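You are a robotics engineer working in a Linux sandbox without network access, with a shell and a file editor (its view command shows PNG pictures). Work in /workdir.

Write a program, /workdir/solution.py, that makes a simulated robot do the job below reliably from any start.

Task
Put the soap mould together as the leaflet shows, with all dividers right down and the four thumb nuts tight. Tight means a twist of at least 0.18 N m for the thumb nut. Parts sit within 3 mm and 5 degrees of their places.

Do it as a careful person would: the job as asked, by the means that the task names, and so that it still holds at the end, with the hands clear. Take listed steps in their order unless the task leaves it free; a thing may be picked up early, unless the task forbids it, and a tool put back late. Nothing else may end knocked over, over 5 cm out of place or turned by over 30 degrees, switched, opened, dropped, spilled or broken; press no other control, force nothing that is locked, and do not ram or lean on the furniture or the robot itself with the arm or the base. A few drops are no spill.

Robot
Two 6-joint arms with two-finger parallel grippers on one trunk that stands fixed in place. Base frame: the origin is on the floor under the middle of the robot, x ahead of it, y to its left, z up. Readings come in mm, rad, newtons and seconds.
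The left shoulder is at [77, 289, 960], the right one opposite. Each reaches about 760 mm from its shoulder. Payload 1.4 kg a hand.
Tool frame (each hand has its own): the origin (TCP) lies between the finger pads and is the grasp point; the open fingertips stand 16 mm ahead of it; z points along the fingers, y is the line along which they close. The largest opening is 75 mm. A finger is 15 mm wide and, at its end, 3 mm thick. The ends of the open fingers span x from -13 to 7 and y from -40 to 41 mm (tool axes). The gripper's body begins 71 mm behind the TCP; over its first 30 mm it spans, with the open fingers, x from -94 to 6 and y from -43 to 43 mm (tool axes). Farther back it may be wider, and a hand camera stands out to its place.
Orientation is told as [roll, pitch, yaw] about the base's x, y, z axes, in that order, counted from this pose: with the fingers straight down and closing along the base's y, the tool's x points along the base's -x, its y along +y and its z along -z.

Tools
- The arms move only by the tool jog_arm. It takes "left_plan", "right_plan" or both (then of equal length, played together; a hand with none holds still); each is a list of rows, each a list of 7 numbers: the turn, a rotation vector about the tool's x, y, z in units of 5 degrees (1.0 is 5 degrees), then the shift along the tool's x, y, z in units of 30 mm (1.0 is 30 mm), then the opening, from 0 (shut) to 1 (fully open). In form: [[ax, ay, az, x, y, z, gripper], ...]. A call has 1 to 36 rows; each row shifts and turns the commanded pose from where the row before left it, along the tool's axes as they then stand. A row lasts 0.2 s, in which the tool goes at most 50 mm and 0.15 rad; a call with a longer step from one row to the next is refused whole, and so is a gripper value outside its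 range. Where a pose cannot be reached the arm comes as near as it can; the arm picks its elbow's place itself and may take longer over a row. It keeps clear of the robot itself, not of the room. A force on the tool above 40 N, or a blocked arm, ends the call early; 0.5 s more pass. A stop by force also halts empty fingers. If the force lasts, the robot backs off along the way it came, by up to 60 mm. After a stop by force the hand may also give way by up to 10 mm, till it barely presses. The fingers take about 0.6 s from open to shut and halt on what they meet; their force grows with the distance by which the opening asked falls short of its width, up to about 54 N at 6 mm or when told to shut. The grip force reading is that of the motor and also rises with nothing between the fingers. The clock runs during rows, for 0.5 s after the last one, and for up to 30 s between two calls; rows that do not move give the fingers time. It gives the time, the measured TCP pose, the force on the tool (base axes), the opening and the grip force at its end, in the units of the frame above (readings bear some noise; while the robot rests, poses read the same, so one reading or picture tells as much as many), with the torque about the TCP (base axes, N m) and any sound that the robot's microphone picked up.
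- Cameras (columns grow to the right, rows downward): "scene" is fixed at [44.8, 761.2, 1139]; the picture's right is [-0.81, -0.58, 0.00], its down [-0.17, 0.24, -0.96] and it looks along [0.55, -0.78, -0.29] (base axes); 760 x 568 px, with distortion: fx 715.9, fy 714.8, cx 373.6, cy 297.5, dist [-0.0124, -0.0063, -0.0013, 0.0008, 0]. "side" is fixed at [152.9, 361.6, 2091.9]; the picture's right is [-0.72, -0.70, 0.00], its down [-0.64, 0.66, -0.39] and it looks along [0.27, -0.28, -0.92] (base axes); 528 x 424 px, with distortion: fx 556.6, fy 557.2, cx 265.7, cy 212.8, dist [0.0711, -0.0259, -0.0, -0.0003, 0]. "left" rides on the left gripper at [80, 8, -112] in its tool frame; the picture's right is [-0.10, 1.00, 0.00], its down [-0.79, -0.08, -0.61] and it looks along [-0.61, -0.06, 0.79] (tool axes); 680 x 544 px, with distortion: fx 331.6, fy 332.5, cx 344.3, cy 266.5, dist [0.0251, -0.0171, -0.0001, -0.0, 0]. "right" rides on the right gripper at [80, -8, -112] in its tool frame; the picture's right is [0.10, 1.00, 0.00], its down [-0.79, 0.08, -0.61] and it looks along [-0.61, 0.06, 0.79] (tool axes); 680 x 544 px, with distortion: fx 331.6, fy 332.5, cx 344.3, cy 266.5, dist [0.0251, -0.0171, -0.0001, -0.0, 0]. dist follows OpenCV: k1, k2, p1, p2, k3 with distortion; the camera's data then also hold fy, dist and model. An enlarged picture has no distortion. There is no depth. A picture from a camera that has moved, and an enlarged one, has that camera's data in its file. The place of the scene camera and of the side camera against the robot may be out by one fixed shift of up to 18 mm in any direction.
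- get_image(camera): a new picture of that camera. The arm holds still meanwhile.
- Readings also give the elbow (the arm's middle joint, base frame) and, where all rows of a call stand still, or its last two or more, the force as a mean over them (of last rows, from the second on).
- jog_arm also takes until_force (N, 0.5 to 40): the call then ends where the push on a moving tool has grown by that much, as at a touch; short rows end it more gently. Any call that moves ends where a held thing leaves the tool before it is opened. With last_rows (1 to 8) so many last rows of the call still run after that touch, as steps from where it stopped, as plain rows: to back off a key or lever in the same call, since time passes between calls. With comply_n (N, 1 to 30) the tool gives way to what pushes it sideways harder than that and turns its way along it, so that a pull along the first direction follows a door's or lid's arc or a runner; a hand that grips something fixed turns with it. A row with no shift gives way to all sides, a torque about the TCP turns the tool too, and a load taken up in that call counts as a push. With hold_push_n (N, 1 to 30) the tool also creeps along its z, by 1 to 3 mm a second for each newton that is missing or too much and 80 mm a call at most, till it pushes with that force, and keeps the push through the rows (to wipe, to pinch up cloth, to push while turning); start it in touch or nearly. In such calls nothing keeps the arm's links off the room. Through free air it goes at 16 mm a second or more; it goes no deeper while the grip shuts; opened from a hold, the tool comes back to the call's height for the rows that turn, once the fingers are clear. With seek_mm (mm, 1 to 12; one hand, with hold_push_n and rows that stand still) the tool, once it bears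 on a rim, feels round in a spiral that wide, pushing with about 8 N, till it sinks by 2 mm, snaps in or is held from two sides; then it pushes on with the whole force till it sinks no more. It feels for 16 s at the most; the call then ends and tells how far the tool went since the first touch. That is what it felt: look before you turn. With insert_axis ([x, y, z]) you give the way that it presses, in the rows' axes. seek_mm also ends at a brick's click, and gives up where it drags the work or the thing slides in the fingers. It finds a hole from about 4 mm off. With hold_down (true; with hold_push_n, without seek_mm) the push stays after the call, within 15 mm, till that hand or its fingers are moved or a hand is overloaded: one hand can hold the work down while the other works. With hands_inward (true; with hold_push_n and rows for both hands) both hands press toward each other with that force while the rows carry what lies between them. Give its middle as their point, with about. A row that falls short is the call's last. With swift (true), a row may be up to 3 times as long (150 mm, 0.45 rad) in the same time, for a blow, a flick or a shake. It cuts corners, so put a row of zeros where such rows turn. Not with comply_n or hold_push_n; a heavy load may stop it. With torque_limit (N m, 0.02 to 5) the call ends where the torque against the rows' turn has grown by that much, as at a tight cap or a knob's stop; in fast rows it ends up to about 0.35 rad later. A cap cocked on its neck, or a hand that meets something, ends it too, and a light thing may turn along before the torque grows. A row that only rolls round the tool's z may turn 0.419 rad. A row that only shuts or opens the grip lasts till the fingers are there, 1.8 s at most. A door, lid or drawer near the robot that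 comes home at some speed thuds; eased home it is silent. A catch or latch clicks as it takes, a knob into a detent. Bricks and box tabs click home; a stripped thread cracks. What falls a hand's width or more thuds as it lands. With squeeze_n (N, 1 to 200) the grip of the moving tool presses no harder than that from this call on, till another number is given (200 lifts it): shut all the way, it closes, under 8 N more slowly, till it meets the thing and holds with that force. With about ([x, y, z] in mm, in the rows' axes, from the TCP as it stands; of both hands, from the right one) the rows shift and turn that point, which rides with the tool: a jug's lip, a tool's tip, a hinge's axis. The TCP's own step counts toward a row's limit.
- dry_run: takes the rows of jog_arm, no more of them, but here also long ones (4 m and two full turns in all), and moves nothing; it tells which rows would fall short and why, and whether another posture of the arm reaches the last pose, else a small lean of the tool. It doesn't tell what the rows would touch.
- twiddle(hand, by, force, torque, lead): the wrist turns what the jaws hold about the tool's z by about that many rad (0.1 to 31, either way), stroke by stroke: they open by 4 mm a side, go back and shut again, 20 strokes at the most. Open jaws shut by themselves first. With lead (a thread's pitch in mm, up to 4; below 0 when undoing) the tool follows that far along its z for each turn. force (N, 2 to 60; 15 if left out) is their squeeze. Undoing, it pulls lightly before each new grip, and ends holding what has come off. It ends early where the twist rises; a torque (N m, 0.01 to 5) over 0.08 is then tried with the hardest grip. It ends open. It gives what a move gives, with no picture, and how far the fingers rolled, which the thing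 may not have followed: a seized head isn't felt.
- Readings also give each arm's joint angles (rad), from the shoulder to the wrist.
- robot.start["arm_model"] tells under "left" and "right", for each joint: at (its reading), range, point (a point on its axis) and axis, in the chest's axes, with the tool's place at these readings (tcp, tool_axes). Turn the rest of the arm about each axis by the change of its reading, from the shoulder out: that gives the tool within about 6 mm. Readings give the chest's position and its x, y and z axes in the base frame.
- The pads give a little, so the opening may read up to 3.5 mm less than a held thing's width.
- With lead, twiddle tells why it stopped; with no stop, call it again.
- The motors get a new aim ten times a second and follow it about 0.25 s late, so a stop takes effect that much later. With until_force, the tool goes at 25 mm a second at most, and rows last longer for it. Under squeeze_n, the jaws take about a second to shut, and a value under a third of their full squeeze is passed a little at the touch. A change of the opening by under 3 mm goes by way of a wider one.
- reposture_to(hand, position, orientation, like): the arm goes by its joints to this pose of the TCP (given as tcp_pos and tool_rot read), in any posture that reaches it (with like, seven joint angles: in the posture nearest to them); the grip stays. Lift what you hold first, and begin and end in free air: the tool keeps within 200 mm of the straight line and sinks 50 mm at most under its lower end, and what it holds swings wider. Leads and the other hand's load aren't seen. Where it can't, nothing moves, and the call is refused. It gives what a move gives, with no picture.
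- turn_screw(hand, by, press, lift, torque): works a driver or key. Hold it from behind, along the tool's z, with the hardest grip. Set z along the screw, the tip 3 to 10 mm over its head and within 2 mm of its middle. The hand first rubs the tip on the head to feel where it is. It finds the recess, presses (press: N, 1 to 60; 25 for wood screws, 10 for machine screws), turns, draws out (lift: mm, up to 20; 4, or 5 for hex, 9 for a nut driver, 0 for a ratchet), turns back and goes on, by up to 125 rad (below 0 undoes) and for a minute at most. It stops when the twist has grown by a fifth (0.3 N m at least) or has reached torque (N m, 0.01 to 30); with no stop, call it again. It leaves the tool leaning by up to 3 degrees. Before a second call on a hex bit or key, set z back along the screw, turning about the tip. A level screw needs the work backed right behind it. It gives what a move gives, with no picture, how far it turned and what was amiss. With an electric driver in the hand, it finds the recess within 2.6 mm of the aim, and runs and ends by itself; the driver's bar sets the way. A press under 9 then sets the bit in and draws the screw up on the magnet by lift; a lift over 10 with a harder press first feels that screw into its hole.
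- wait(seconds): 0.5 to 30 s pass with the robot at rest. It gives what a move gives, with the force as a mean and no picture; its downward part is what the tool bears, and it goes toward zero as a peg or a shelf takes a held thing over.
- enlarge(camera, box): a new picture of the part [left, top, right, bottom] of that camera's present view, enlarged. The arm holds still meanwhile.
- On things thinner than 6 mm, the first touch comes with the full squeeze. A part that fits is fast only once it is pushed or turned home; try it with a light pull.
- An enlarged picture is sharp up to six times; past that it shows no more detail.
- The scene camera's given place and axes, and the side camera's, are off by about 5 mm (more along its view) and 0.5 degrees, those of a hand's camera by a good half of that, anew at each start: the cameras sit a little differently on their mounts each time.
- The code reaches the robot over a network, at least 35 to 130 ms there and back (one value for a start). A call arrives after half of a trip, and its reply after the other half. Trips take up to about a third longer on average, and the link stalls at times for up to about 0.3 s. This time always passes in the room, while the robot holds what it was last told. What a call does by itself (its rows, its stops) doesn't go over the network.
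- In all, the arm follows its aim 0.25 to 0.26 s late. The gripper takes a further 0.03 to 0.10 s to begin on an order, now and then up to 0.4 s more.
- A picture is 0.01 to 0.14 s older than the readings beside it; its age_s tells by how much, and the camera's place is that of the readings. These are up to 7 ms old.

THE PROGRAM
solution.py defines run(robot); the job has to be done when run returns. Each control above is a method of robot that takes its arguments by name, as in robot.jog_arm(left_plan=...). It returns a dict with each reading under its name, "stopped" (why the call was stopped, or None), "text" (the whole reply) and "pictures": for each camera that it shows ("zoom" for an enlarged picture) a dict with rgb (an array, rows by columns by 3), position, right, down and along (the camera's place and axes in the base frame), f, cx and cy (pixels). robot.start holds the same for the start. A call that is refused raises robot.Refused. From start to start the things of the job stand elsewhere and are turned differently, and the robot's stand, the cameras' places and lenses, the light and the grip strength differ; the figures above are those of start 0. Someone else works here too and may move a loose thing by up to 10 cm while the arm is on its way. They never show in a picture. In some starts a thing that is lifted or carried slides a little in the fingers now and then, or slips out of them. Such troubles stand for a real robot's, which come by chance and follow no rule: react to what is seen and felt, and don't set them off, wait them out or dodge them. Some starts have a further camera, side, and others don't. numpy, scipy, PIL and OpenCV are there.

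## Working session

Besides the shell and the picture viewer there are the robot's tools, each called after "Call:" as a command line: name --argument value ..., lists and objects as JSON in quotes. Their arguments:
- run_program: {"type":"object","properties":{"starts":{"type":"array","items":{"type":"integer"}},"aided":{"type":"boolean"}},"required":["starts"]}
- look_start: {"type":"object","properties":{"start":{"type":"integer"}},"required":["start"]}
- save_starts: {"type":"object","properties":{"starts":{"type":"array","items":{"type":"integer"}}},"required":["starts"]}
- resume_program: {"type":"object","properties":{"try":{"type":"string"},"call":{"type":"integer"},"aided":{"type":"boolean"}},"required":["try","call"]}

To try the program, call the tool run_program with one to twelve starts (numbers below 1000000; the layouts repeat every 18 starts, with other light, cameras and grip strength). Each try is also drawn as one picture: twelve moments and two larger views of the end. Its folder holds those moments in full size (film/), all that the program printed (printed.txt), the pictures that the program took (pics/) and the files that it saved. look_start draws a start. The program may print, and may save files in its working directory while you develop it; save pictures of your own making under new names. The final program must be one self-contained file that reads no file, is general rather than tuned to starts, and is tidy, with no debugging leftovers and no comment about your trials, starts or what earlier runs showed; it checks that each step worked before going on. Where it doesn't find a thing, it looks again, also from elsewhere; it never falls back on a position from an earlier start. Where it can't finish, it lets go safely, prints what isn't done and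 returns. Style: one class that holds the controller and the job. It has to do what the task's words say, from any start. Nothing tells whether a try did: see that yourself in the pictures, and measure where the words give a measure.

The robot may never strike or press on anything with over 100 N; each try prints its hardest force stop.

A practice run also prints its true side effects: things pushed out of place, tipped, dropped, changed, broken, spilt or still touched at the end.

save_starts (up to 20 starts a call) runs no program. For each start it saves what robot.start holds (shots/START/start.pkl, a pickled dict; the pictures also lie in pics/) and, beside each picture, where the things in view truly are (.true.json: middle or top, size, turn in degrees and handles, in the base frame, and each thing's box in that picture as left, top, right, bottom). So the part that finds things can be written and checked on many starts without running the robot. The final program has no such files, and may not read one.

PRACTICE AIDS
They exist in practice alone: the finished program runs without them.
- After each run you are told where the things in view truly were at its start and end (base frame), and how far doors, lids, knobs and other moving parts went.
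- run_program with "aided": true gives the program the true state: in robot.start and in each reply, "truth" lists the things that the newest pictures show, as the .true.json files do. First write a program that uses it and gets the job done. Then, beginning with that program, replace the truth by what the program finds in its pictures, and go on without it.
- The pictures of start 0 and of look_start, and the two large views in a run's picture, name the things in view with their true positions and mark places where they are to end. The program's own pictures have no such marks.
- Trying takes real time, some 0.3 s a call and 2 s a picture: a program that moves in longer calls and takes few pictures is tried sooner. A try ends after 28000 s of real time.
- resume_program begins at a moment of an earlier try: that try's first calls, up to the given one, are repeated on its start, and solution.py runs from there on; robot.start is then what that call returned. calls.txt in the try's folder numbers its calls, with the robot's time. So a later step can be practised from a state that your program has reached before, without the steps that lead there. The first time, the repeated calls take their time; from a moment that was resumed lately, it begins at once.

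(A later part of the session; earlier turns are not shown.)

```bash
cd /workdir && cat src/50_motion.py src/60_survey.py src/70_base.py
```

```text
    # ------------------------------------------------------------------------ moving

    def joints(self, arm, pose):
        """The joint readings at which the hand truly has this pose."""
        q = joints_for(arm.side, shifted(pose, -arm.errors[24:]))
        q = q - self.bend(arm, q, arm.slack) @ arm.errors
        if not np.all((q > LOWEST) & (q < HIGHEST)):
            raise Setback('a pose is out of the reach of the %s arm' % arm.name)
        return q

    def strain(self, arm, *tools):
        """How near poses, or arrays of them, bring the arm to its limits; infinite beyond."""
        q = joints_for(arm.side, shifted(np.array(tools), -arm.errors[24:])) - (arm.true_q - arm.q)
        margin = np.minimum(q - LOWEST, HIGHEST - q).min((0, -1))
        return np.where(margin > 0.07, 6 * np.maximum(0, 0.3 - margin), np.inf)

    def send(self, aims, **options):
        """Plays joint aims, given for one arm or both, as rows; raises Setback at a stop."""
        rows = {arm: [] for arm in aims}
        for targets in zip(*aims.values()):
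            steps = [step_between(chain(arm.side, arm.aim)[0], chain(arm.side, target)[0])
                     for arm, target in zip(aims, targets)]
            count = 1 + int((np.linalg.norm(np.reshape(steps, (-1, 2, 3)), axis=2) / LONGEST_ROW).max())
            for arm, target in zip(aims, targets):
                poses = [chain(arm.side, q)[0] for q in np.linspace(arm.aim, target, count + 1)]
                for step in map(step_between, poses, poses[1:]):
                    rows[arm].append([*(np.degrees(step[3:]) / 5).tolist(), *(step[:3] / 30).tolist(),
                                      float(arm.opening / OPENING)])
                arm.aim = target
        for first in range(0, len(rows[arm]), 36):
            try:
                self.read(self.robot.jog_arm(**{arm.name + '_plan': rows[arm][first:first + 36]
                                                for arm in aims}, **options))
                trouble = self.reply['stopped']
            except self.robot.Refused as refusal:
                trouble = str(refusal)
            if trouble:
                for arm in self.arms:
                    self.regain(arm)
                raise Setback('the arm was stopped: ' + trouble)

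    @staticmethod
    def slack_aim(arm):
        """The aim at which the arm stays where it is and pushes nowhere."""
        return arm.q + arm.lag.mean(0) * friction_scale(arm.side, arm.q)

    def regain(self, arm):
        """Sets the arm's aim anew after a call that left it unknown."""
        aim = self.slack_aim(arm)
        pose = chain(arm.side, aim)[0]
        angles = Rotation.from_matrix(pose[:3, :3] @ DOWN).as_euler('xyz')
        with contextlib.suppress(self.robot.Refused):
            self.read(self.robot.reposture_to(hand=arm.name, position=pose[:3, 3].tolist(),
                                              orientation=angles.tolist()))
        arm.aim = aim

    def bias(self, arm, force=np.zeros(3), point=None):
        """What the aims must lead by to bear the load and to push with a force at a point."""
        pose, points, axes = chain(arm.side, arm.q)
        if arm.holding:
            point = carry(pose, arm.holding.T[:3, 3]) if point is None else point
            force = force + WEIGHTS[arm.holding.name] * Z
        torques = jacobian(points, axes, pose[:3, 3] if point is None else point)[:3].T @ force
        return torques / STIFFNESS

    def lead(self, arm, path, force):
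        """The aims that make the joints follow a path in spite of their friction."""
        anchor, arm.ways, aims = arm.q, np.zeros(6), []
        for q in path:
            moved = abs(q - anchor) > STEP
            arm.ways = np.where(moved, np.sign(q - anchor), arm.ways)
            anchor = np.where(moved, q, anchor)
            lag = np.select([arm.ways > 0, arm.ways < 0], arm.lag, arm.lag.mean(0))
            aims.append(q + lag * friction_scale(arm.side, q))
        return np.array(aims) + self.bias(arm, force)

    def follow(self, paths, learn=0.0, force=np.zeros(3), pause=False, **options):
        """Takes one arm or both along paths of joint readings; learns their lag in free air.

        With pause, the fingers first get the time to reach their opening.
        """
        starts, count = {arm: arm.q for arm in paths}, max(map(len, paths.values())) + 1
        self.send({arm: [*[arm.aim] * pause, *self.lead(arm, [*path, *[path[-1]] * (count - len(path))], force)]
                   for arm, path in paths.items()}, **options)
        for arm, path in paths.items():
            self.note('follow', arm, path, starts[arm], learn)
            change = learn * np.clip(path[-1] - arm.q, -0.015, 0.015) * [arm.ways > 0, arm.ways < 0]
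            arm.lag = np.clip(arm.lag + change, LAG - 0.016, LAG + 0.016)

    def descent(self, arm, goal, speed, last_speed):
        """The joint path down to a pose, in mm a row, that gets right above it early on."""
        drop = arm.T[2, 3] - goal[2, 3]
        count = int(2 * abs(drop) / (speed + last_speed)) + 3
        shares = np.cumsum(np.linspace(speed, last_speed, count))
        above = shifted(goal, drop * Z)
        return [self.joints(arm, shifted(between(arm.T, above, min(1, 3 * share)), -share * drop * Z))
                for share in shares / shares[-1]]

    def straight(self, arm, goal, speed):
        """The joint path for a straight way at a top speed in mm a row."""
        step = step_between(arm.T, goal)
        length = max(np.linalg.norm(step[:3]), 250 * np.linalg.norm(step[3:]))
        return [self.joints(arm, between(arm.T, goal, share)) for share in eased(1.5 * length / speed)]

    def line(self, arm, goal, speed=10, **options):
        self.follow({arm: self.straight(arm, goal, speed)}, **options)

    def grip(self, arm, opening, squeeze=None):
        """Works the fingers while the arm rests slack where it is."""
        arm.opening, aim = opening, self.slack_aim(arm)
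        for _ in range(5 if squeeze and squeeze < 8 else 1):  # a light squeeze shuts slowly
            width = arm.width
            self.send({arm: [aim] * 2}, **({'squeeze_n': squeeze} if squeeze else {}))
            if abs(width - arm.width) < 0.5:
                break

    def shove(self, arm, by):
        """Shifts the aim from where it was, without any correction for friction or a miss."""
        pose, points, axes = chain(arm.side, arm.aim)
        change = np.linalg.solve(jacobian(points, axes, pose[:3, 3]), np.r_[by, 0, 0, 0])
        self.send({arm: arm.aim + np.outer([0.25, 0.5, 0.75, 1, 1], change)})

    # ------------------------------------------------------------------------ keeping clear

    def obstacles(self, arm, without=(), other_arm=True):
        """Points on everything that this arm has to keep clear of."""
        clouds = [carry(self.pose(part), part.shape.skin) for part in self.parts
                  if part.known and part is not arm.holding and part not in without]
        if self.board.known:
            clouds.append(carry(self.pose(self.board), LEAFLET))
        if not other_arm:
            return np.vstack(clouds)
        other = self.other(arm)
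        ball = 45 * unit(corners((-1, -1, -1), (1, 1, 1)))
        clouds += [carry(other.T, box_skin(piece.min(0) - 15, piece.max(0) + 15, 20))
                   for piece in self.hand_pieces(other.width)]
        clouds += [centre + ball for centre in np.linspace(other.links[2:4], other.links[3:5], 8).reshape(-1, 3)]
        return np.vstack(clouds)

    def clearance(self, pose, width, cloud, load=None):
        """The gap between a hand, with a load given as (shape, pose in the hand), and the room."""
        local = carry(inverse(pose), cloud)
        gaps, outline = [hand_gap(local, width)], np.vstack(self.hand_pieces(width))
        if load:
            gaps.append(box_distance(carry(inverse(load[1]), local), load[0].bounds[None]))
            outline = np.vstack([outline, carry(load[1], load[0].corners)])
        outline = carry(pose, outline)
        gaps.append((outline[:, 2] - self.floor(outline)).min() + 1.5)
        return min(*gaps, self.wall_gap(pose, outline))

    def wall_gap(self, pose, outline):
        """How far a hand's outline, and the motor that stands out at the wrist, are from the wall."""
        wrist = carry(pose, -WRIST_TO_TCP)
        motor = wrist + 75 * unit((wrist - self.right.links[0]) * [1, 1, 0])
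        aside, _, height = carry(inverse(self.pose(self.board)), np.vstack([outline, motor])).T
        gap = min((np.where(height > 150, SILL, WALL) - aside).min(), SILL - 43 - aside[-1])
        return gap if self.board.known else np.inf

    def hand_at(self, arm, q):
        return shifted(chain(arm.side, q + arm.true_q - arm.q)[0], arm.errors[24:])

    def route(self, arm, goal):
        """A joint path to these readings, raised as far as it takes to pass over everything."""
        cloud, width, routes = self.obstacles(arm), max(arm.width, arm.opening), []
        load = arm.holding and (arm.holding.shape, arm.holding.T)
        least = [self.clearance(self.hand_at(arm, q), width, cloud, load) - 2 for q in (arm.q, goal)]
        for detour in DETOURS:
            stops = np.clip([arm.q, *(detour + [arm.q, goal]), goal], LOWEST + 0.02, HIGHEST - 0.02)
            marks = np.cumsum(np.r_[0, 1e-3 + np.linalg.norm(np.diff(stops, axis=0) * LEVERS, axis=1)])
            worst = 99
            for share in np.arange(10, marks[-1], 18):
                pose = self.hand_at(arm, np.array([np.interp(share, marks, column) for column in stops.T]))
                needed = min(18, least[0] + share / 6, least[1] + (marks[-1] - share) / 6)
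                worst = min(worst, self.clearance(pose, width, cloud, load) - needed)
                if worst < -6:
                    break
            shares = eased(1.5 * marks[-1] / 42 + 1) * marks[-1]
            routes.append((worst, np.array([np.interp(shares, marks, column) for column in stops.T]).T))
            if max(route[0] for route in routes) > (0 if len(routes) < 16 else -6):
                return max(routes, key=lambda route: route[0])[1]
        raise Setback('there is no free way for the %s arm' % arm.name)

    def travel(self, arm, pose):
        self.travel_both({arm: self.joints(arm, pose)})

    def travel_both(self, goals):
        """Takes the arms to joint readings, both at once unless one has to make way first."""
        while goals:
            paths = {}
            for arm, goal in goals.items():
                with contextlib.suppress(Setback):
                    paths[arm] = self.route(arm, goal)
            if not paths:
                raise Setback('there is no free way for the %s arm' % arm.name)
            self.follow(paths)
            for arm in paths:
                if abs(goals.pop(arm) - arm.q).max() > 0.06:
                    self.regain(arm)
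                    self.follow({arm: self.route(arm, paths[arm][-1])})

    def other(self, arm):
        return self.left if arm is self.right else self.right
    # ------------------------------------------------------------------------ looking

    def look(self, arm, points=None, parts=None):
        """Takes a picture and refines the estimate by it."""
        view = self.photograph(arm, points)
        self.interpret([view], parts)
        return view

    def interpret(self, views, parts=None):
        """Fits the parts to views of one moment; notes in each how well it bears each part out."""
        for view in views:
            self.note_tint(view)
        parts, before = [part for part in parts or self.parts if part.known], self.snapshot()

        def attempt(fitted, shaken=(), slid=None, slide=None):
            self.restore(before)
            for node in shaken:
                self.shake(node)
            if slid:
                slid.T = stepped(slid.T, slide)
                self.loosen(slid, [1.5, 0, 1.5, 0, 0.03, 0])
            found = self.fit(views, fitted)
            seen = {part: self.agreement(found, part) for part in fitted}
            each = [{part: self.agreement([edges for edges in found if edges.view is view], part)
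                     for part in fitted} for view in views]
            return Record(total=sum((share - 0.45) * count for share, count in seen.values()), seen=seen,
                          each=each, state=self.snapshot(), how=(shaken, slid, slide))

        def better(old, new, doubtful):
            margin = 0.06 * min(old.seen[part][1] for part in doubtful) + 0.02 * abs(old.total)
            return new if new.total > old.total + margin else old

        best = attempt(parts)
        poor = [part for part, (share, count) in best.seen.items() if share < 0.72 and count > 20]
        if poor:
            loose = [part for part in poor if not part.done and part.parent not in self.arms]
            best = better(best, attempt(parts, [*loose, self.ground, *[view.arm for view in views]]), poor)
        for index, view in enumerate(views):
            held = self.other(view.arm).holding
            if held in parts and best.each[index][held][0] < 0.72:
                self.restore(best.state)
                slides = [np.r_[x, 0, z, 0, tilt, 0] for x, z, tilt in [*SLIDES, (self.best_shift(held, views), 0, 0)]]
                best = better(best, max((attempt(parts, best.how[0], held, slide) for slide in slides),
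                                        key=lambda each: each.total), [held])
        self.restore(best.state)
        sound = [part for part, (share, count) in best.seen.items() if share > 0.45 or count < 12]
        if len(sound) < len(parts):
            attempt(sound, *best.how)
        for part, (share, count) in best.seen.items():
            part.doubted = share < 0.35 and count > 40 or part.doubted and (share < 0.8 or count < 20)
            if part in self.kit and part.parent is self.ground and share > 0.6 and abs(part.evidence) < 40:
                self.weigh_flip(views[0], part)
        for view, view.seen in zip(views, best.each):
            self.note('look', view.arm, view, best.how)

    def best_shift(self, part, views):
        """How far a bar has to be shifted along its length for its ends and grooves to fit the views."""
        pose, scores = part.T, {0: 0}
        for shift in np.arange(-110, 111, 1.25) if part.name != 'nut' else []:
            part.T = pose @ frame(shift * X)
            found = [edges for view in views if (edges := self.edges_in(view, part, self.solids()))]
            for edges in found:
                self.trace(edges, 2.5)
            scores[shift] = sum(edges.trust @ (self.marks(edges) - 0.45) for edges in found)
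        part.T = pose
        return max(scores, key=scores.get)

    def shake(self, node):
        """Allows for a larger error than usual."""
        if node in self.arms:
            self.loosen(node, np.r_[np.zeros(18), 3 * WOBBLE, np.zeros(3)])
        else:
            self.loosen(node, [4, 4, 3, 0.04, 0.04, 0.03] if node in self.kit else [4, 4, 0, 0, 0, 0.015])

    def survey(self, outlooks, thorough=False):
        """Looks over the table with both hands and searches for all that isn't known."""
        views = []
        for index in outlooks:
            for arm in self.arms:
                arm.opening = 0
            self.travel_both({arm: OUTLOOKS[index] for arm in self.arms})
            for arm in self.arms:
                if arm.anchored and self.base.known:
                    views.append(self.keep(self.look(arm)))
                else:
                    view = self.photograph(arm)
                    arm.anchored |= self.find_base(view)
                    views += [self.keep(view)] if arm.anchored else []
            if len(views) > 3 and self.base.known and not self.board.known:
                self.find_board(views)
                for view in views:
                    self.note_tint(view)
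        for part in sorted(self.kit, key=lambda part: SEARCH_ORDER.index(part.name)):
            if not part.known and self.board.known:
                self.find_part(part, views, thorough)
        self.drop_views()
        return views

    def park(self, *arms):
        arms = [arm for arm in arms if abs(arm.q - PARKED).max() > 0.1]
        if arms:
            self.travel_both({arm: PARKED for arm in arms})

    # ------------------------------------------------------------------------ drawing the base near

    def base_astray(self):
        """Whether the bare base stands too far off, or too askew, for both arms to work on it."""
        aside, back, _ = self.relative(self.base, self.board)[:3, 3]
        askew = wrapped(heading(self.relative(self.base, self.board)), np.pi)
        return not any(part.done for part in self.kit) and self.drawings < 3 and (
            abs(aside) > 45 or abs(back + self.base_inset()) > 15 or abs(askew) > 0.12)

    def base_inset(self):
        """How far from the board's middle toward the robot the base should stand."""
        return np.clip(self.pose(self.board)[0, 3] - 400, 20, 75)

    def base_ways(self):
        """Ways to slide the base to where both arms reach it, as lists of its poses, best first."""
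        board, start, ways = self.pose(self.board), self.pose(self.base), []
        cloud = np.vstack([carry(self.pose(part), part.shape.skin) for part in self.parts
                           if part.known and part is not self.base and not part.done]
                          + [carry(board, LEAFLET)])
        cloud = cloud[cloud[:, 2] < BOARD + 40]
        outline = np.array([[(-140, -100, -99), (140, 100, 99)]])
        for aside, half in itertools.product(range(-30, 31, 10), (0, np.pi)):
            goal = board @ frame((aside, -self.base_inset(), PLATE), turn(Z, half))
            swing = wrapped(heading(goal) - heading(start))
            if abs(swing) < 2:
                count = 1.5 * max(np.linalg.norm(goal[:3, 3] - start[:3, 3]), 146 * abs(swing)) / 12
                poses = [frame(start[:3, 3] + share * (goal[:3, 3] - start[:3, 3]),
                               turn(Z, share * swing) @ start[:3, :3]) for share in eased(count)]
                gaps = [min(15, box_distance(carry(inverse(pose), cloud), outline)) for pose in poses]
                ways.append((abs(goal[1, 3]) / 5 + abs(swing) - min(gaps) - gaps[-1], poses))
        return [poses for _, poses in sorted(ways, key=lambda way: way[0])]

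    def stud_way(self, arm, stud, poses, cloud):
        """The hand's poses that hold a stud while the base takes the given poses, or None."""
        tips = [carry(pose, [*stud, STUD_TOP - 10]) for pose in [self.pose(self.base), *poses]]
        outward = tips[0] - arm.links[0]
        for lean in np.radians((0, 10, 20, 30, 40)):
            rotation = turn(Z, np.arctan2(outward[1], outward[0])) @ turn(Y, -lean) @ DOWN
            tools = [frame(tip - 6 * rotation[:, 2], rotation) for tip in tips]
            above = tools[0] @ frame(-45 * Z)
            if (self.strain(arm, above, *tools) < 1.2
                    and all(self.clearance(tool, 20, cloud) > 5 for tool in tools[::4])):
                return Record(cost=lean, tools=tools, above=above, stud=stud)
        return None

    def draw_base(self):
        """Slides the base near and square, with each hand on one of its studs."""
        self.drawings += 1
        clouds = {arm: self.obstacles(arm, [self.base], False) for arm in self.arms}
        for poses in self.base_ways():
            ways = [[self.stud_way(arm, stud, poses, clouds[arm]) for stud in STUDS] for arm in self.arms]
            pairs = [(left, right) for left, right in itertools.product(*ways) if left and right
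                     and min(a[1, 3] - b[1, 3] for a, b in zip(left.tools, right.tools)) > 150]
            if pairs:
                break
        else:
            raise Setback('the base cannot be reached')
        pair = dict(zip(self.arms, min(pairs, key=lambda pair: pair[0].cost + pair[1].cost)))
        on_base = {arm: inverse(self.pose(self.base)) @ way.tools[0] for arm, way in pair.items()}
        for arm in self.arms:
            arm.opening = 26
            self.travel(arm, pair[arm].above)
            if self.look(arm).seen[self.base][0] < 0.5:
                self.base.known = False
                raise Setback('the base is not where it was')
        for arm in self.arms:
            self.line(arm, self.pose(self.base) @ on_base[arm])
            arm.opening = 0
        self.send({arm: [arm.aim] * 2 for arm in self.arms}, squeeze_n=18)
        self.note('studs', self.left.width, self.right.width)
        held = all(2 < arm.width < 8 for arm in self.arms)
        if held:
            studs = {arm: inverse(arm.T) @ self.pose(self.base) @ [*pair[arm].stud, 0, 1] for arm in self.arms}
            paths = {arm: [self.joints(arm, tool) for tool in pair[arm].tools[1:]] for arm in self.arms}
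            self.follow(paths)
            self.send({arm: np.linspace(arm.aim, arm.aim + np.clip(paths[arm][-1] - arm.q, -0.06, 0.06), 4)
                       for arm in self.arms})
            left, right = (arm.T[:3, :3] @ studs[arm][:3] + arm.T[:3, 3] for arm in self.arms)
            seen, modelled = left - right, pair[self.left].stud - pair[self.right].stud
            rotation = turn(Z, np.arctan2(seen[1], seen[0]) - np.arctan2(modelled[1], modelled[0]))
            centre = (left + right) / 2 - rotation[:, :2] @ (pair[self.left].stud + pair[self.right].stud) / 2
            self.put(self.base, self.ground, frame([*centre[:2], self.pose(self.base)[2, 3]], rotation),
                     [4, 4, 0.3, 0.001, 0.001, 0.03])
        for arm in self.arms:
            arm.opening = 26
        self.send({arm: [self.slack_aim(arm)] * 2 for arm in self.arms})
        self.follow({arm: self.straight(arm, arm.T @ frame(-40 * Z), 20) for arm in self.arms})
        for arm in self.arms:
            self.look(arm)
```

```bash
cd /workdir && cat src/80_planning.py src/85_handling.py
```

```text
    # ------------------------------------------------------------------------ planning

    def opening_for(self, tool, width, cloud):
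        """The opening with which the hand can come to this pose and leave it, or None."""
        for gap in (9, 6, 4):
            if all(self.clearance(tool @ frame(-back * Z), width + 2 * gap, cloud) > 2
                   for back in (0, 20, 45)):
                return min(width + 2 * gap, OPENING)
        return None

    def reach(self, arm, tools, rise):
        """The cost of coming down to tool poses from a height and of backing off from them."""
        costs = self.strain(arm, tools, tools @ frame(-45 * Z), shifted(tools, rise * Z))
        return np.where(tools[..., 2, 2] < -0.5, costs, np.inf)

    def placing_costs(self, arm, part, place, tools):
        """For each hold, the cost of fitting the part in its place and the symmetry it takes."""
        if part.name == 'nut':
            return self.screwing_costs(arm, place, tools)
        goals = self.pose(self.base) @ place @ SYMMETRIES[part.name]
        costs = 1.5 * self.reach(arm, goals[:, None] @ tools, STAGES[part.name][0].lifts.mean() + 20)
        return costs.min(0), goals[costs.argmin(0)]

    def endings(self, part, place):
        """For each arm, the cost of each hold for fitting the part; infinite where it can't."""
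        holds, endings = HOLDS[part.name], {}
        for arm in self.arms:
            cloud = self.obstacles(arm, [part], False)
            costs, goals = self.placing_costs(arm, part, place, holds.tools)
            endings[arm] = np.full(len(costs), np.inf)
            for index in cheapest(costs + holds.costs, 200):
                if self.clearance(goals[index] @ holds.tools[index], holds.widths[index] + 12, cloud) > 2:
                    endings[arm][index] = costs[index] + holds.costs[index]
        return endings

    def takes(self, arm, part, onward, count):
        """The best ways to pick the part up, given what each hold costs afterwards."""
        holds, cloud, found = HOLDS[part.name], self.obstacles(arm, [part], False), {}
        tools = self.pose(part) @ holds.skewed
        costs = self.reach(arm, tools, 36) + holds.skew_costs + onward[:, None]
        costs += self.racked(part) * (holds.excess > 0)
        for index, skew in cheapest(costs, 400):
            family, width, excess = holds.families[index], holds.widths[index], holds.excess[index, skew]
            if family not in found and (opening := self.opening_for(tools[index, skew], width + excess, cloud)):
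                found[family] = Record(arm=arm, part=part, cost=costs[index, skew], hold=holds.tools[index],
                                       on_part=holds.skewed[index, skew], width=width, excess=excess,
                                       opening=opening, direct=False, origin=self.pose(part))
            if len(found) == count:
                break
        return list(found.values())

    def spots(self, part):
        """Free and level poses on the board or the base where the part can wait upright."""
        cloud, size, poses = self.obstacles(self.left, [part], False), part.shape.size, []
        centres = carry(self.pose(self.board), np.mgrid[-330:331:30, -120:61:30, 0:1].reshape(3, -1).T)
        if all(other.name == 'end' for other in self.kit if other.done):
            on_base = carry(self.pose(self.base), np.mgrid[-70:71:35, -40:41:40, 0:1].reshape(3, -1).T)
            centres = np.vstack([centres, on_base])
        elif part.name == 'nut':
            ledges = np.mgrid[-75:76:25, -86:87:172, 0:1].reshape(3, -1).T
            centres = np.vstack([centres, carry(self.pose(self.base), ledges)])
        feet, around = (corners(-reach, reach)[::2] for reach in (0.35 * size + 4, 0.5 * size + 12))
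        for centre in centres:
            near = cloud[np.linalg.norm(cloud - centre, axis=1) < size[0] / 2 + 60]
            for angle in np.radians(np.arange(0, 360, 30 if part.name != 'nut' else 360)):
                pose = self.pose(self.base) @ frame(rotation=turn(Z, angle))
                pose[:3, 3] = centre + size[2] / 2 * Z
                if (np.all(abs(self.floor(carry(pose, feet)) - centre[2]) < 2)
                        and np.all(self.floor(carry(pose, around)) < centre[2] + 2)
                        and box_distance(carry(inverse(pose), near), part.shape.bounds[None]) > min(14, size[0] / 6)):
                    poses.append(pose)
        return np.array(poses).reshape(-1, 4, 4)

    def stopover(self, take, spots, endings):
        """The best spot to leave the part for a better hold, as (cost, pose, opening), or None."""
        holds, cloud, options = HOLDS[take.part.name], self.obstacles(take.arm, [take.part], False), []
        poses = spots[:, None] @ SYMMETRIES[take.part.name]
        seconds = [(arm, index) for arm in self.arms for index in cheapest(endings[arm], 54)]
        before = self.reach(take.arm, poses @ take.hold, 30)
        after = np.array([endings[arm][index] + self.reach(arm, spots @ holds.tools[index], 30)
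                          for arm, index in seconds] + [np.full(len(spots), np.inf)]).T
        for spot in cheapest(before.min(1) + after.min(1), 50):
            firsts = ((before[spot, k], poses[spot, k], opening) for k in cheapest(before[spot], 8)
                      if (opening := self.opening_for(poses[spot, k] @ take.hold, take.width, cloud)))
            laters = (after[spot, k] for k in cheapest(after[spot], 16) if self.opening_for(
                spots[spot] @ holds.tools[seconds[k][1]], holds.widths[seconds[k][1]], cloud))
            if (first := next(firsts, None)) and (later := next(laters, None)) is not None:
                options.append((first[0] + later, *first[1:]))
            if len(options) == 3:
                break
        return min(options, key=lambda option: option[0], default=None)

    def meeting(self, take, endings):
        """The best way to pass the part to the other hand, as (cost, pose, its take), or None."""
        holds, giver, taker = HOLDS[take.part.name], take.arm, self.other(take.arm)
        later = np.where(holds.tools[:, 2, 2] < -0.6, REGRIP + 1 + holds.costs, np.inf)
        onward, poses, options = np.minimum(endings[taker], later), MEETINGS @ inverse(take.hold), []
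        offers = self.strain(giver, MEETINGS, MEETINGS @ frame(-45 * Z)) + 1 + MEETINGS[:, 2, 2]
        poses, offers = poses[offers < np.inf], offers[offers < np.inf]
        fingers = carry(take.hold, hand_skin(take.width + 6))
        for index in cheapest(onward, 300):
            tool, width = holds.tools[index], holds.widths[index]
            if all(hand_gap(carry(inverse(tool @ frame(-back * Z)), fingers), width + 16) > room
                   for back, room in ((0, 4), (25, 8), (50, 8))):
                costs = offers + self.strain(taker, poses @ tool, poses @ tool @ frame(-50 * Z))
                for spot in cheapest(costs, 8):
                    if self.arms_apart({giver: poses[spot] @ take.hold, taker: poses[spot] @ tool}):
                        options.append((costs[spot] + onward[index], poses[spot], Record(
                            arm=taker, part=take.part, hold=tool, width=width, excess=0, opening=width + 16,
                            direct=endings[taker][index] <= later[index], origin=None)))
                        break
            if len(options) == 6:
                break
        return min(options, key=lambda option: option[0], default=None)

    def arms_apart(self, tools):
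        """Whether the arms keep to their sides, and clear of all below, with the hands at these poses."""
        links = [chain(arm.side, joints_for(arm.side, tool))[1][2:5] for arm, tool in tools.items()]
        gap = np.linalg.norm(links[0][:, None] - links[1], axis=2).min()
        sides = sum(arm.side * points[2, 1] for arm, points in zip(tools, links))
        return gap > 170 and sides > 100 and min(points[:, 2].min() for points in links) > BOARD + 140

    def plan(self, parts, place):
        """The best way to pick up one of the parts: for its place, a stop on the way or a handover."""
        endings, holds = self.endings(parts[0], place), HOLDS[parts[0].name]
        options = [take for part in parts for arm in self.arms
                   for take in self.takes(arm, part, endings[arm], 1)]
        for take in options:
            take.direct = True
        for part in parts:
            if min([take.cost for take in options], default=np.inf) > REGRIP:
                spots = self.spots(part)
                for take in [take for arm in self.arms
                             for take in self.takes(arm, part, np.where(holds.upright, REGRIP + holds.costs / 2, np.inf), 5)]:
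                    stop = self.stopover(take, spots, endings)
                    take.cost += stop[0] if stop else np.inf
                    options.append(take)
        if all(take.cost == np.inf for take in options):
            for take in [take for part in parts for arm in self.arms
                         for take in self.takes(arm, part, REGRIP + holds.costs / 3, 10)]:
                meeting = self.meeting(take, endings)
                take.cost += meeting[0] if meeting else np.inf
                options.append(take)
        best = min(options, key=lambda take: take.cost, default=None)
        return best if best and best.cost < np.inf else None

    # ------------------------------------------------------------------------ picking up and putting down

    def confirm(self, arm, part):
        """Looks whether a part still lies as it did; if not, it is searched for from there."""
        pose, nut = self.pose(part), part.name == 'nut'
        self.loosen(part, [2, 2, 1, 0.05, 0.05, 0] if nut else [0.7, 0.7, 0.2, 0.01, 0.003, 0.01])
        view = self.look(arm, pose[:3, 3] + corners((-45, -45, 0), (45, 45, 0)) if nut else None)
        share, count = self.reconsider(part, view) if nut else view.seen[part]
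        if share < 0.87 and abs(shift := self.best_shift(part, [view])) > 3:
            self.restart(part, self.pose(part) @ frame(shift * X))
            share, count = self.agreement(self.fit([view], [part]), part)
        if share < 0.6 or count < 10:
            part.known = False
            self.find_part(part, [self.look(arm)], True)
            raise Setback('the %s is not where it was' % part.name)
        part.doubted, change = False, step_between(pose, self.pose(part))
        if np.linalg.norm(change[:3]) > 12 or np.linalg.norm(change[3:5 if nut else 6]) > (0.4 if nut else 0.15):
            raise Setback('the %s lies otherwise than it seemed to' % part.name)

    def reconsider(self, nut, view):
        """Tries every way in which a nut may rest on a close view; gives how well the best agrees."""
        pose = self.pose(nut)
        floor = self.floor(pose[:3, 3])[0]
        trials = [self.trial(nut, [view], each) for each in [pose, *resting('nut', *pose[:2, 3], floor)]]
        self.note('reconsider', np.array([trial.merit for trial in trials]), np.array([np.degrees(np.arccos(trial.pose[2, 2])) for trial in trials]).astype(int))
        best = max(trials, key=lambda trial: trial.merit)
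        if best.merit < trials[0].merit + 0.03 or best.pose[:3, 2] @ trials[0].pose[:3, 2] > 0.97:
            best = trials[0]
        self.restart(nut, best.pose)
        if best.pose[2, 2] > 0.99 and abs(best.pose[2, 3] - floor - 8.5) < 4:
            level = frame([*best.pose[:2, 3], floor + 8.5], turn(Z, heading(best.pose)))
            self.impose(nut, None, level, [9, 9, 0.4, 0.01, 0.01, 1])
        nut.evidence = 99
        return self.agreement(self.fit([view], [nut]), nut)

    def in_hand(self, arm, pose, slide, swivel):
        """Sets the held part's pose, which the pads fix but for a slide and a turn between them."""
        part, closing = arm.holding, np.eye(3)[abs(pose[1, :3]).argmax()]
        spread = np.r_[np.where(closing, 0.5, slide), np.where(closing, swivel, 0.02)]
        if part.name == 'nut':
            spread = np.r_[[min(slide, 1.5)] * 3, swivel, swivel, 0.001]
        self.put(part, arm, arm.T @ pose, spread)

    def check_hold(self, arm):
        if abs(arm.width - arm.take.width) > (3 if arm.take.width < 8 else 4.5):
            raise Setback('the %s has slipped' % arm.holding.name)

    def racked(self, part):
        pegs = carry(inverse(self.pose(part)) @ self.pose(self.board), [(x, y, 10) for x, y in PEGS])
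        return self.pose(part)[2, 2] ** 2 > 0.9 and box_distance(pegs, part.shape.bounds[None]) < 9

    def unrack(self, arm, pose):
        """Frees a bar held askew, which would jam if lifted: raises one end, then draws it out."""
        part, cloud, start = arm.holding, self.obstacles(arm, [self.board]), arm.T
        length, _, height = part.shape.size
        ways = []
        for along in (pose[:3, 0], -pose[:3, 0]):
            heel = frame(pose[:3, 3] - length / 2 * along - height / 2 * Z)
            tilted = heel @ frame(rotation=turn(np.cross(along, Z), 0.19)) @ inverse(heel) @ start
            drawn = shifted(tilted, 66 * along)
            gap = self.clearance(drawn, arm.width, cloud, (part.shape, inverse(start) @ shifted(pose, 8 * Z)))
            overhang = max(0, (pose[:3, 3] - start[:3, 3]) @ along - 8)
            cost = self.strain(arm, tilted, drawn, shifted(drawn, 30 * Z)) - min(gap, 5) + overhang / 4
            ways.append((cost, along, tilted, drawn))
        _, along, tilted, drawn = min(ways, key=lambda way: way[0])
        self.line(arm, tilted, 6)
        self.line(arm, drawn, 8)
        short = (drawn[:3, 3] - arm.T[:3, 3]) @ along
        if short > 7:
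            self.shove(arm, min(short, 20) * along)

    def grasp(self, take, goal, squeeze=200):
        """Goes in from a hover, shuts the fingers and tells whether they met the part."""
        arm = take.arm
        for attempt in range(3):
            if attempt:
                self.line(arm, goal @ frame(-45 * Z), 14)
            self.line(arm, goal @ frame(-26 * Z), 5, learn=0.8)
            if np.all(abs(step_between(arm.T, goal)[:2]) < (2.5, 1.5)):
                break
        self.line(arm, goal, 6, learn=0.6)
        self.grip(arm, 0, squeeze)
        self.note('gripped', arm.width, step_between(goal, arm.T))
        if not max(-4.5, 2 - take.width) < arm.width - take.width < 3 + take.excess:
            self.withdraw(arm, take.opening)
            return False
        arm.holding, arm.take = take.part, take
        self.in_hand(arm, shifted(inverse(take.hold), step_between(arm.T, goal)[:3] * [1, 0, 1]), 2.5, 0.05)
        return True

    def pick(self, take):
        arm, part = take.arm, take.part
        self.park(self.other(arm))
        arm.opening = take.opening
        self.travel(arm, self.pose(part) @ take.on_part @ frame(-45 * Z))
        self.confirm(arm, part)
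        pose, jammed = self.pose(part), take.excess > 0 and self.racked(part)
        if self.clearance(pose @ take.on_part, take.opening, self.obstacles(arm, [part], False)) < 0.5:
            raise Setback('something stands too near the %s' % part.name)
        goal = shifted(pose @ take.on_part, -1.5 * (take.width > 45) * Z)  # a flat divider is thin
        if not self.grasp(take, goal, 5 if jammed else 200):
            part.known = False
            raise Setback('the hand missed the %s' % part.name)
        rise, part.place, part.done = 36 if part.place is None else 66, None, False
        if jammed:
            self.unrack(arm, pose)
            self.grip(arm, 0, 200)
        self.rise(arm, rise)
        self.loosen(self.ground, [1, 1, 0, 0, 0, 0.002])
        self.check_hold(arm)

    def rise(self, arm, height):
        """Lifts the hand, drawing it in as far as the arm's reach and the wall ask for."""
        inward = unit((arm.links[0] - arm.T[:3, 3]) * [1, 1, 0])
        leftward = np.clip(5 - self.wall_gap(arm.T, carry(arm.T, CAMERA)), 0, 40) * Y
        goals = [shifted(arm.T, height * (Z + share * inward) + leftward) for share in (0, 0.3, 0.7, 1.5)]
        self.line(arm, next((goal for goal in goals if self.strain(arm, goal) < np.inf), goals[0]), 12)

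    def withdraw(self, arm, opening):
        arm.holding = None
        self.grip(arm, min(opening, OPENING))
        self.line(arm, arm.T @ frame(-45 * Z), 14)

    def set_down(self, arm, spot, opening):
        part = arm.holding
        self.travel(arm, shifted(spot, 28 * Z) @ inverse(part.T))
        self.check_hold(arm)
        self.line(arm, shifted(spot, -2 * Z) @ inverse(part.T), 7)
        pose = frame([*self.pose(part)[:2, 3], spot[2, 3]], spot[:3, :3])
        self.put(part, self.ground, pose, [4, 2, 0.5, 0.01, 0.01, 0.03])
        self.withdraw(arm, opening)
        self.confirm(arm, part)

    def hand_over(self, giver, pose, take):
        """Offers the held part at a pose in the air, where the other hand takes it."""
        part, taker = giver.holding, take.arm
        self.travel(giver, pose @ inverse(part.T))
        taker.opening = take.opening
        self.travel(taker, self.pose(part) @ take.hold @ frame(-50 * Z))
        self.check_hold(giver)
        self.in_hand(giver, part.T, 4, 0.07)
        share, count = self.look(taker, parts=[part]).seen[part]
        self.look(giver, parts=[part])
        self.save('offer')
        if share < 0.45 or count < 8 or not self.grasp(take, self.pose(part) @ take.hold):
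            raise Setback('the %s could not be handed over' % part.name)
        self.withdraw(giver, giver.width + 12)
        self.park(giver)
        self.check_hold(taker)
```

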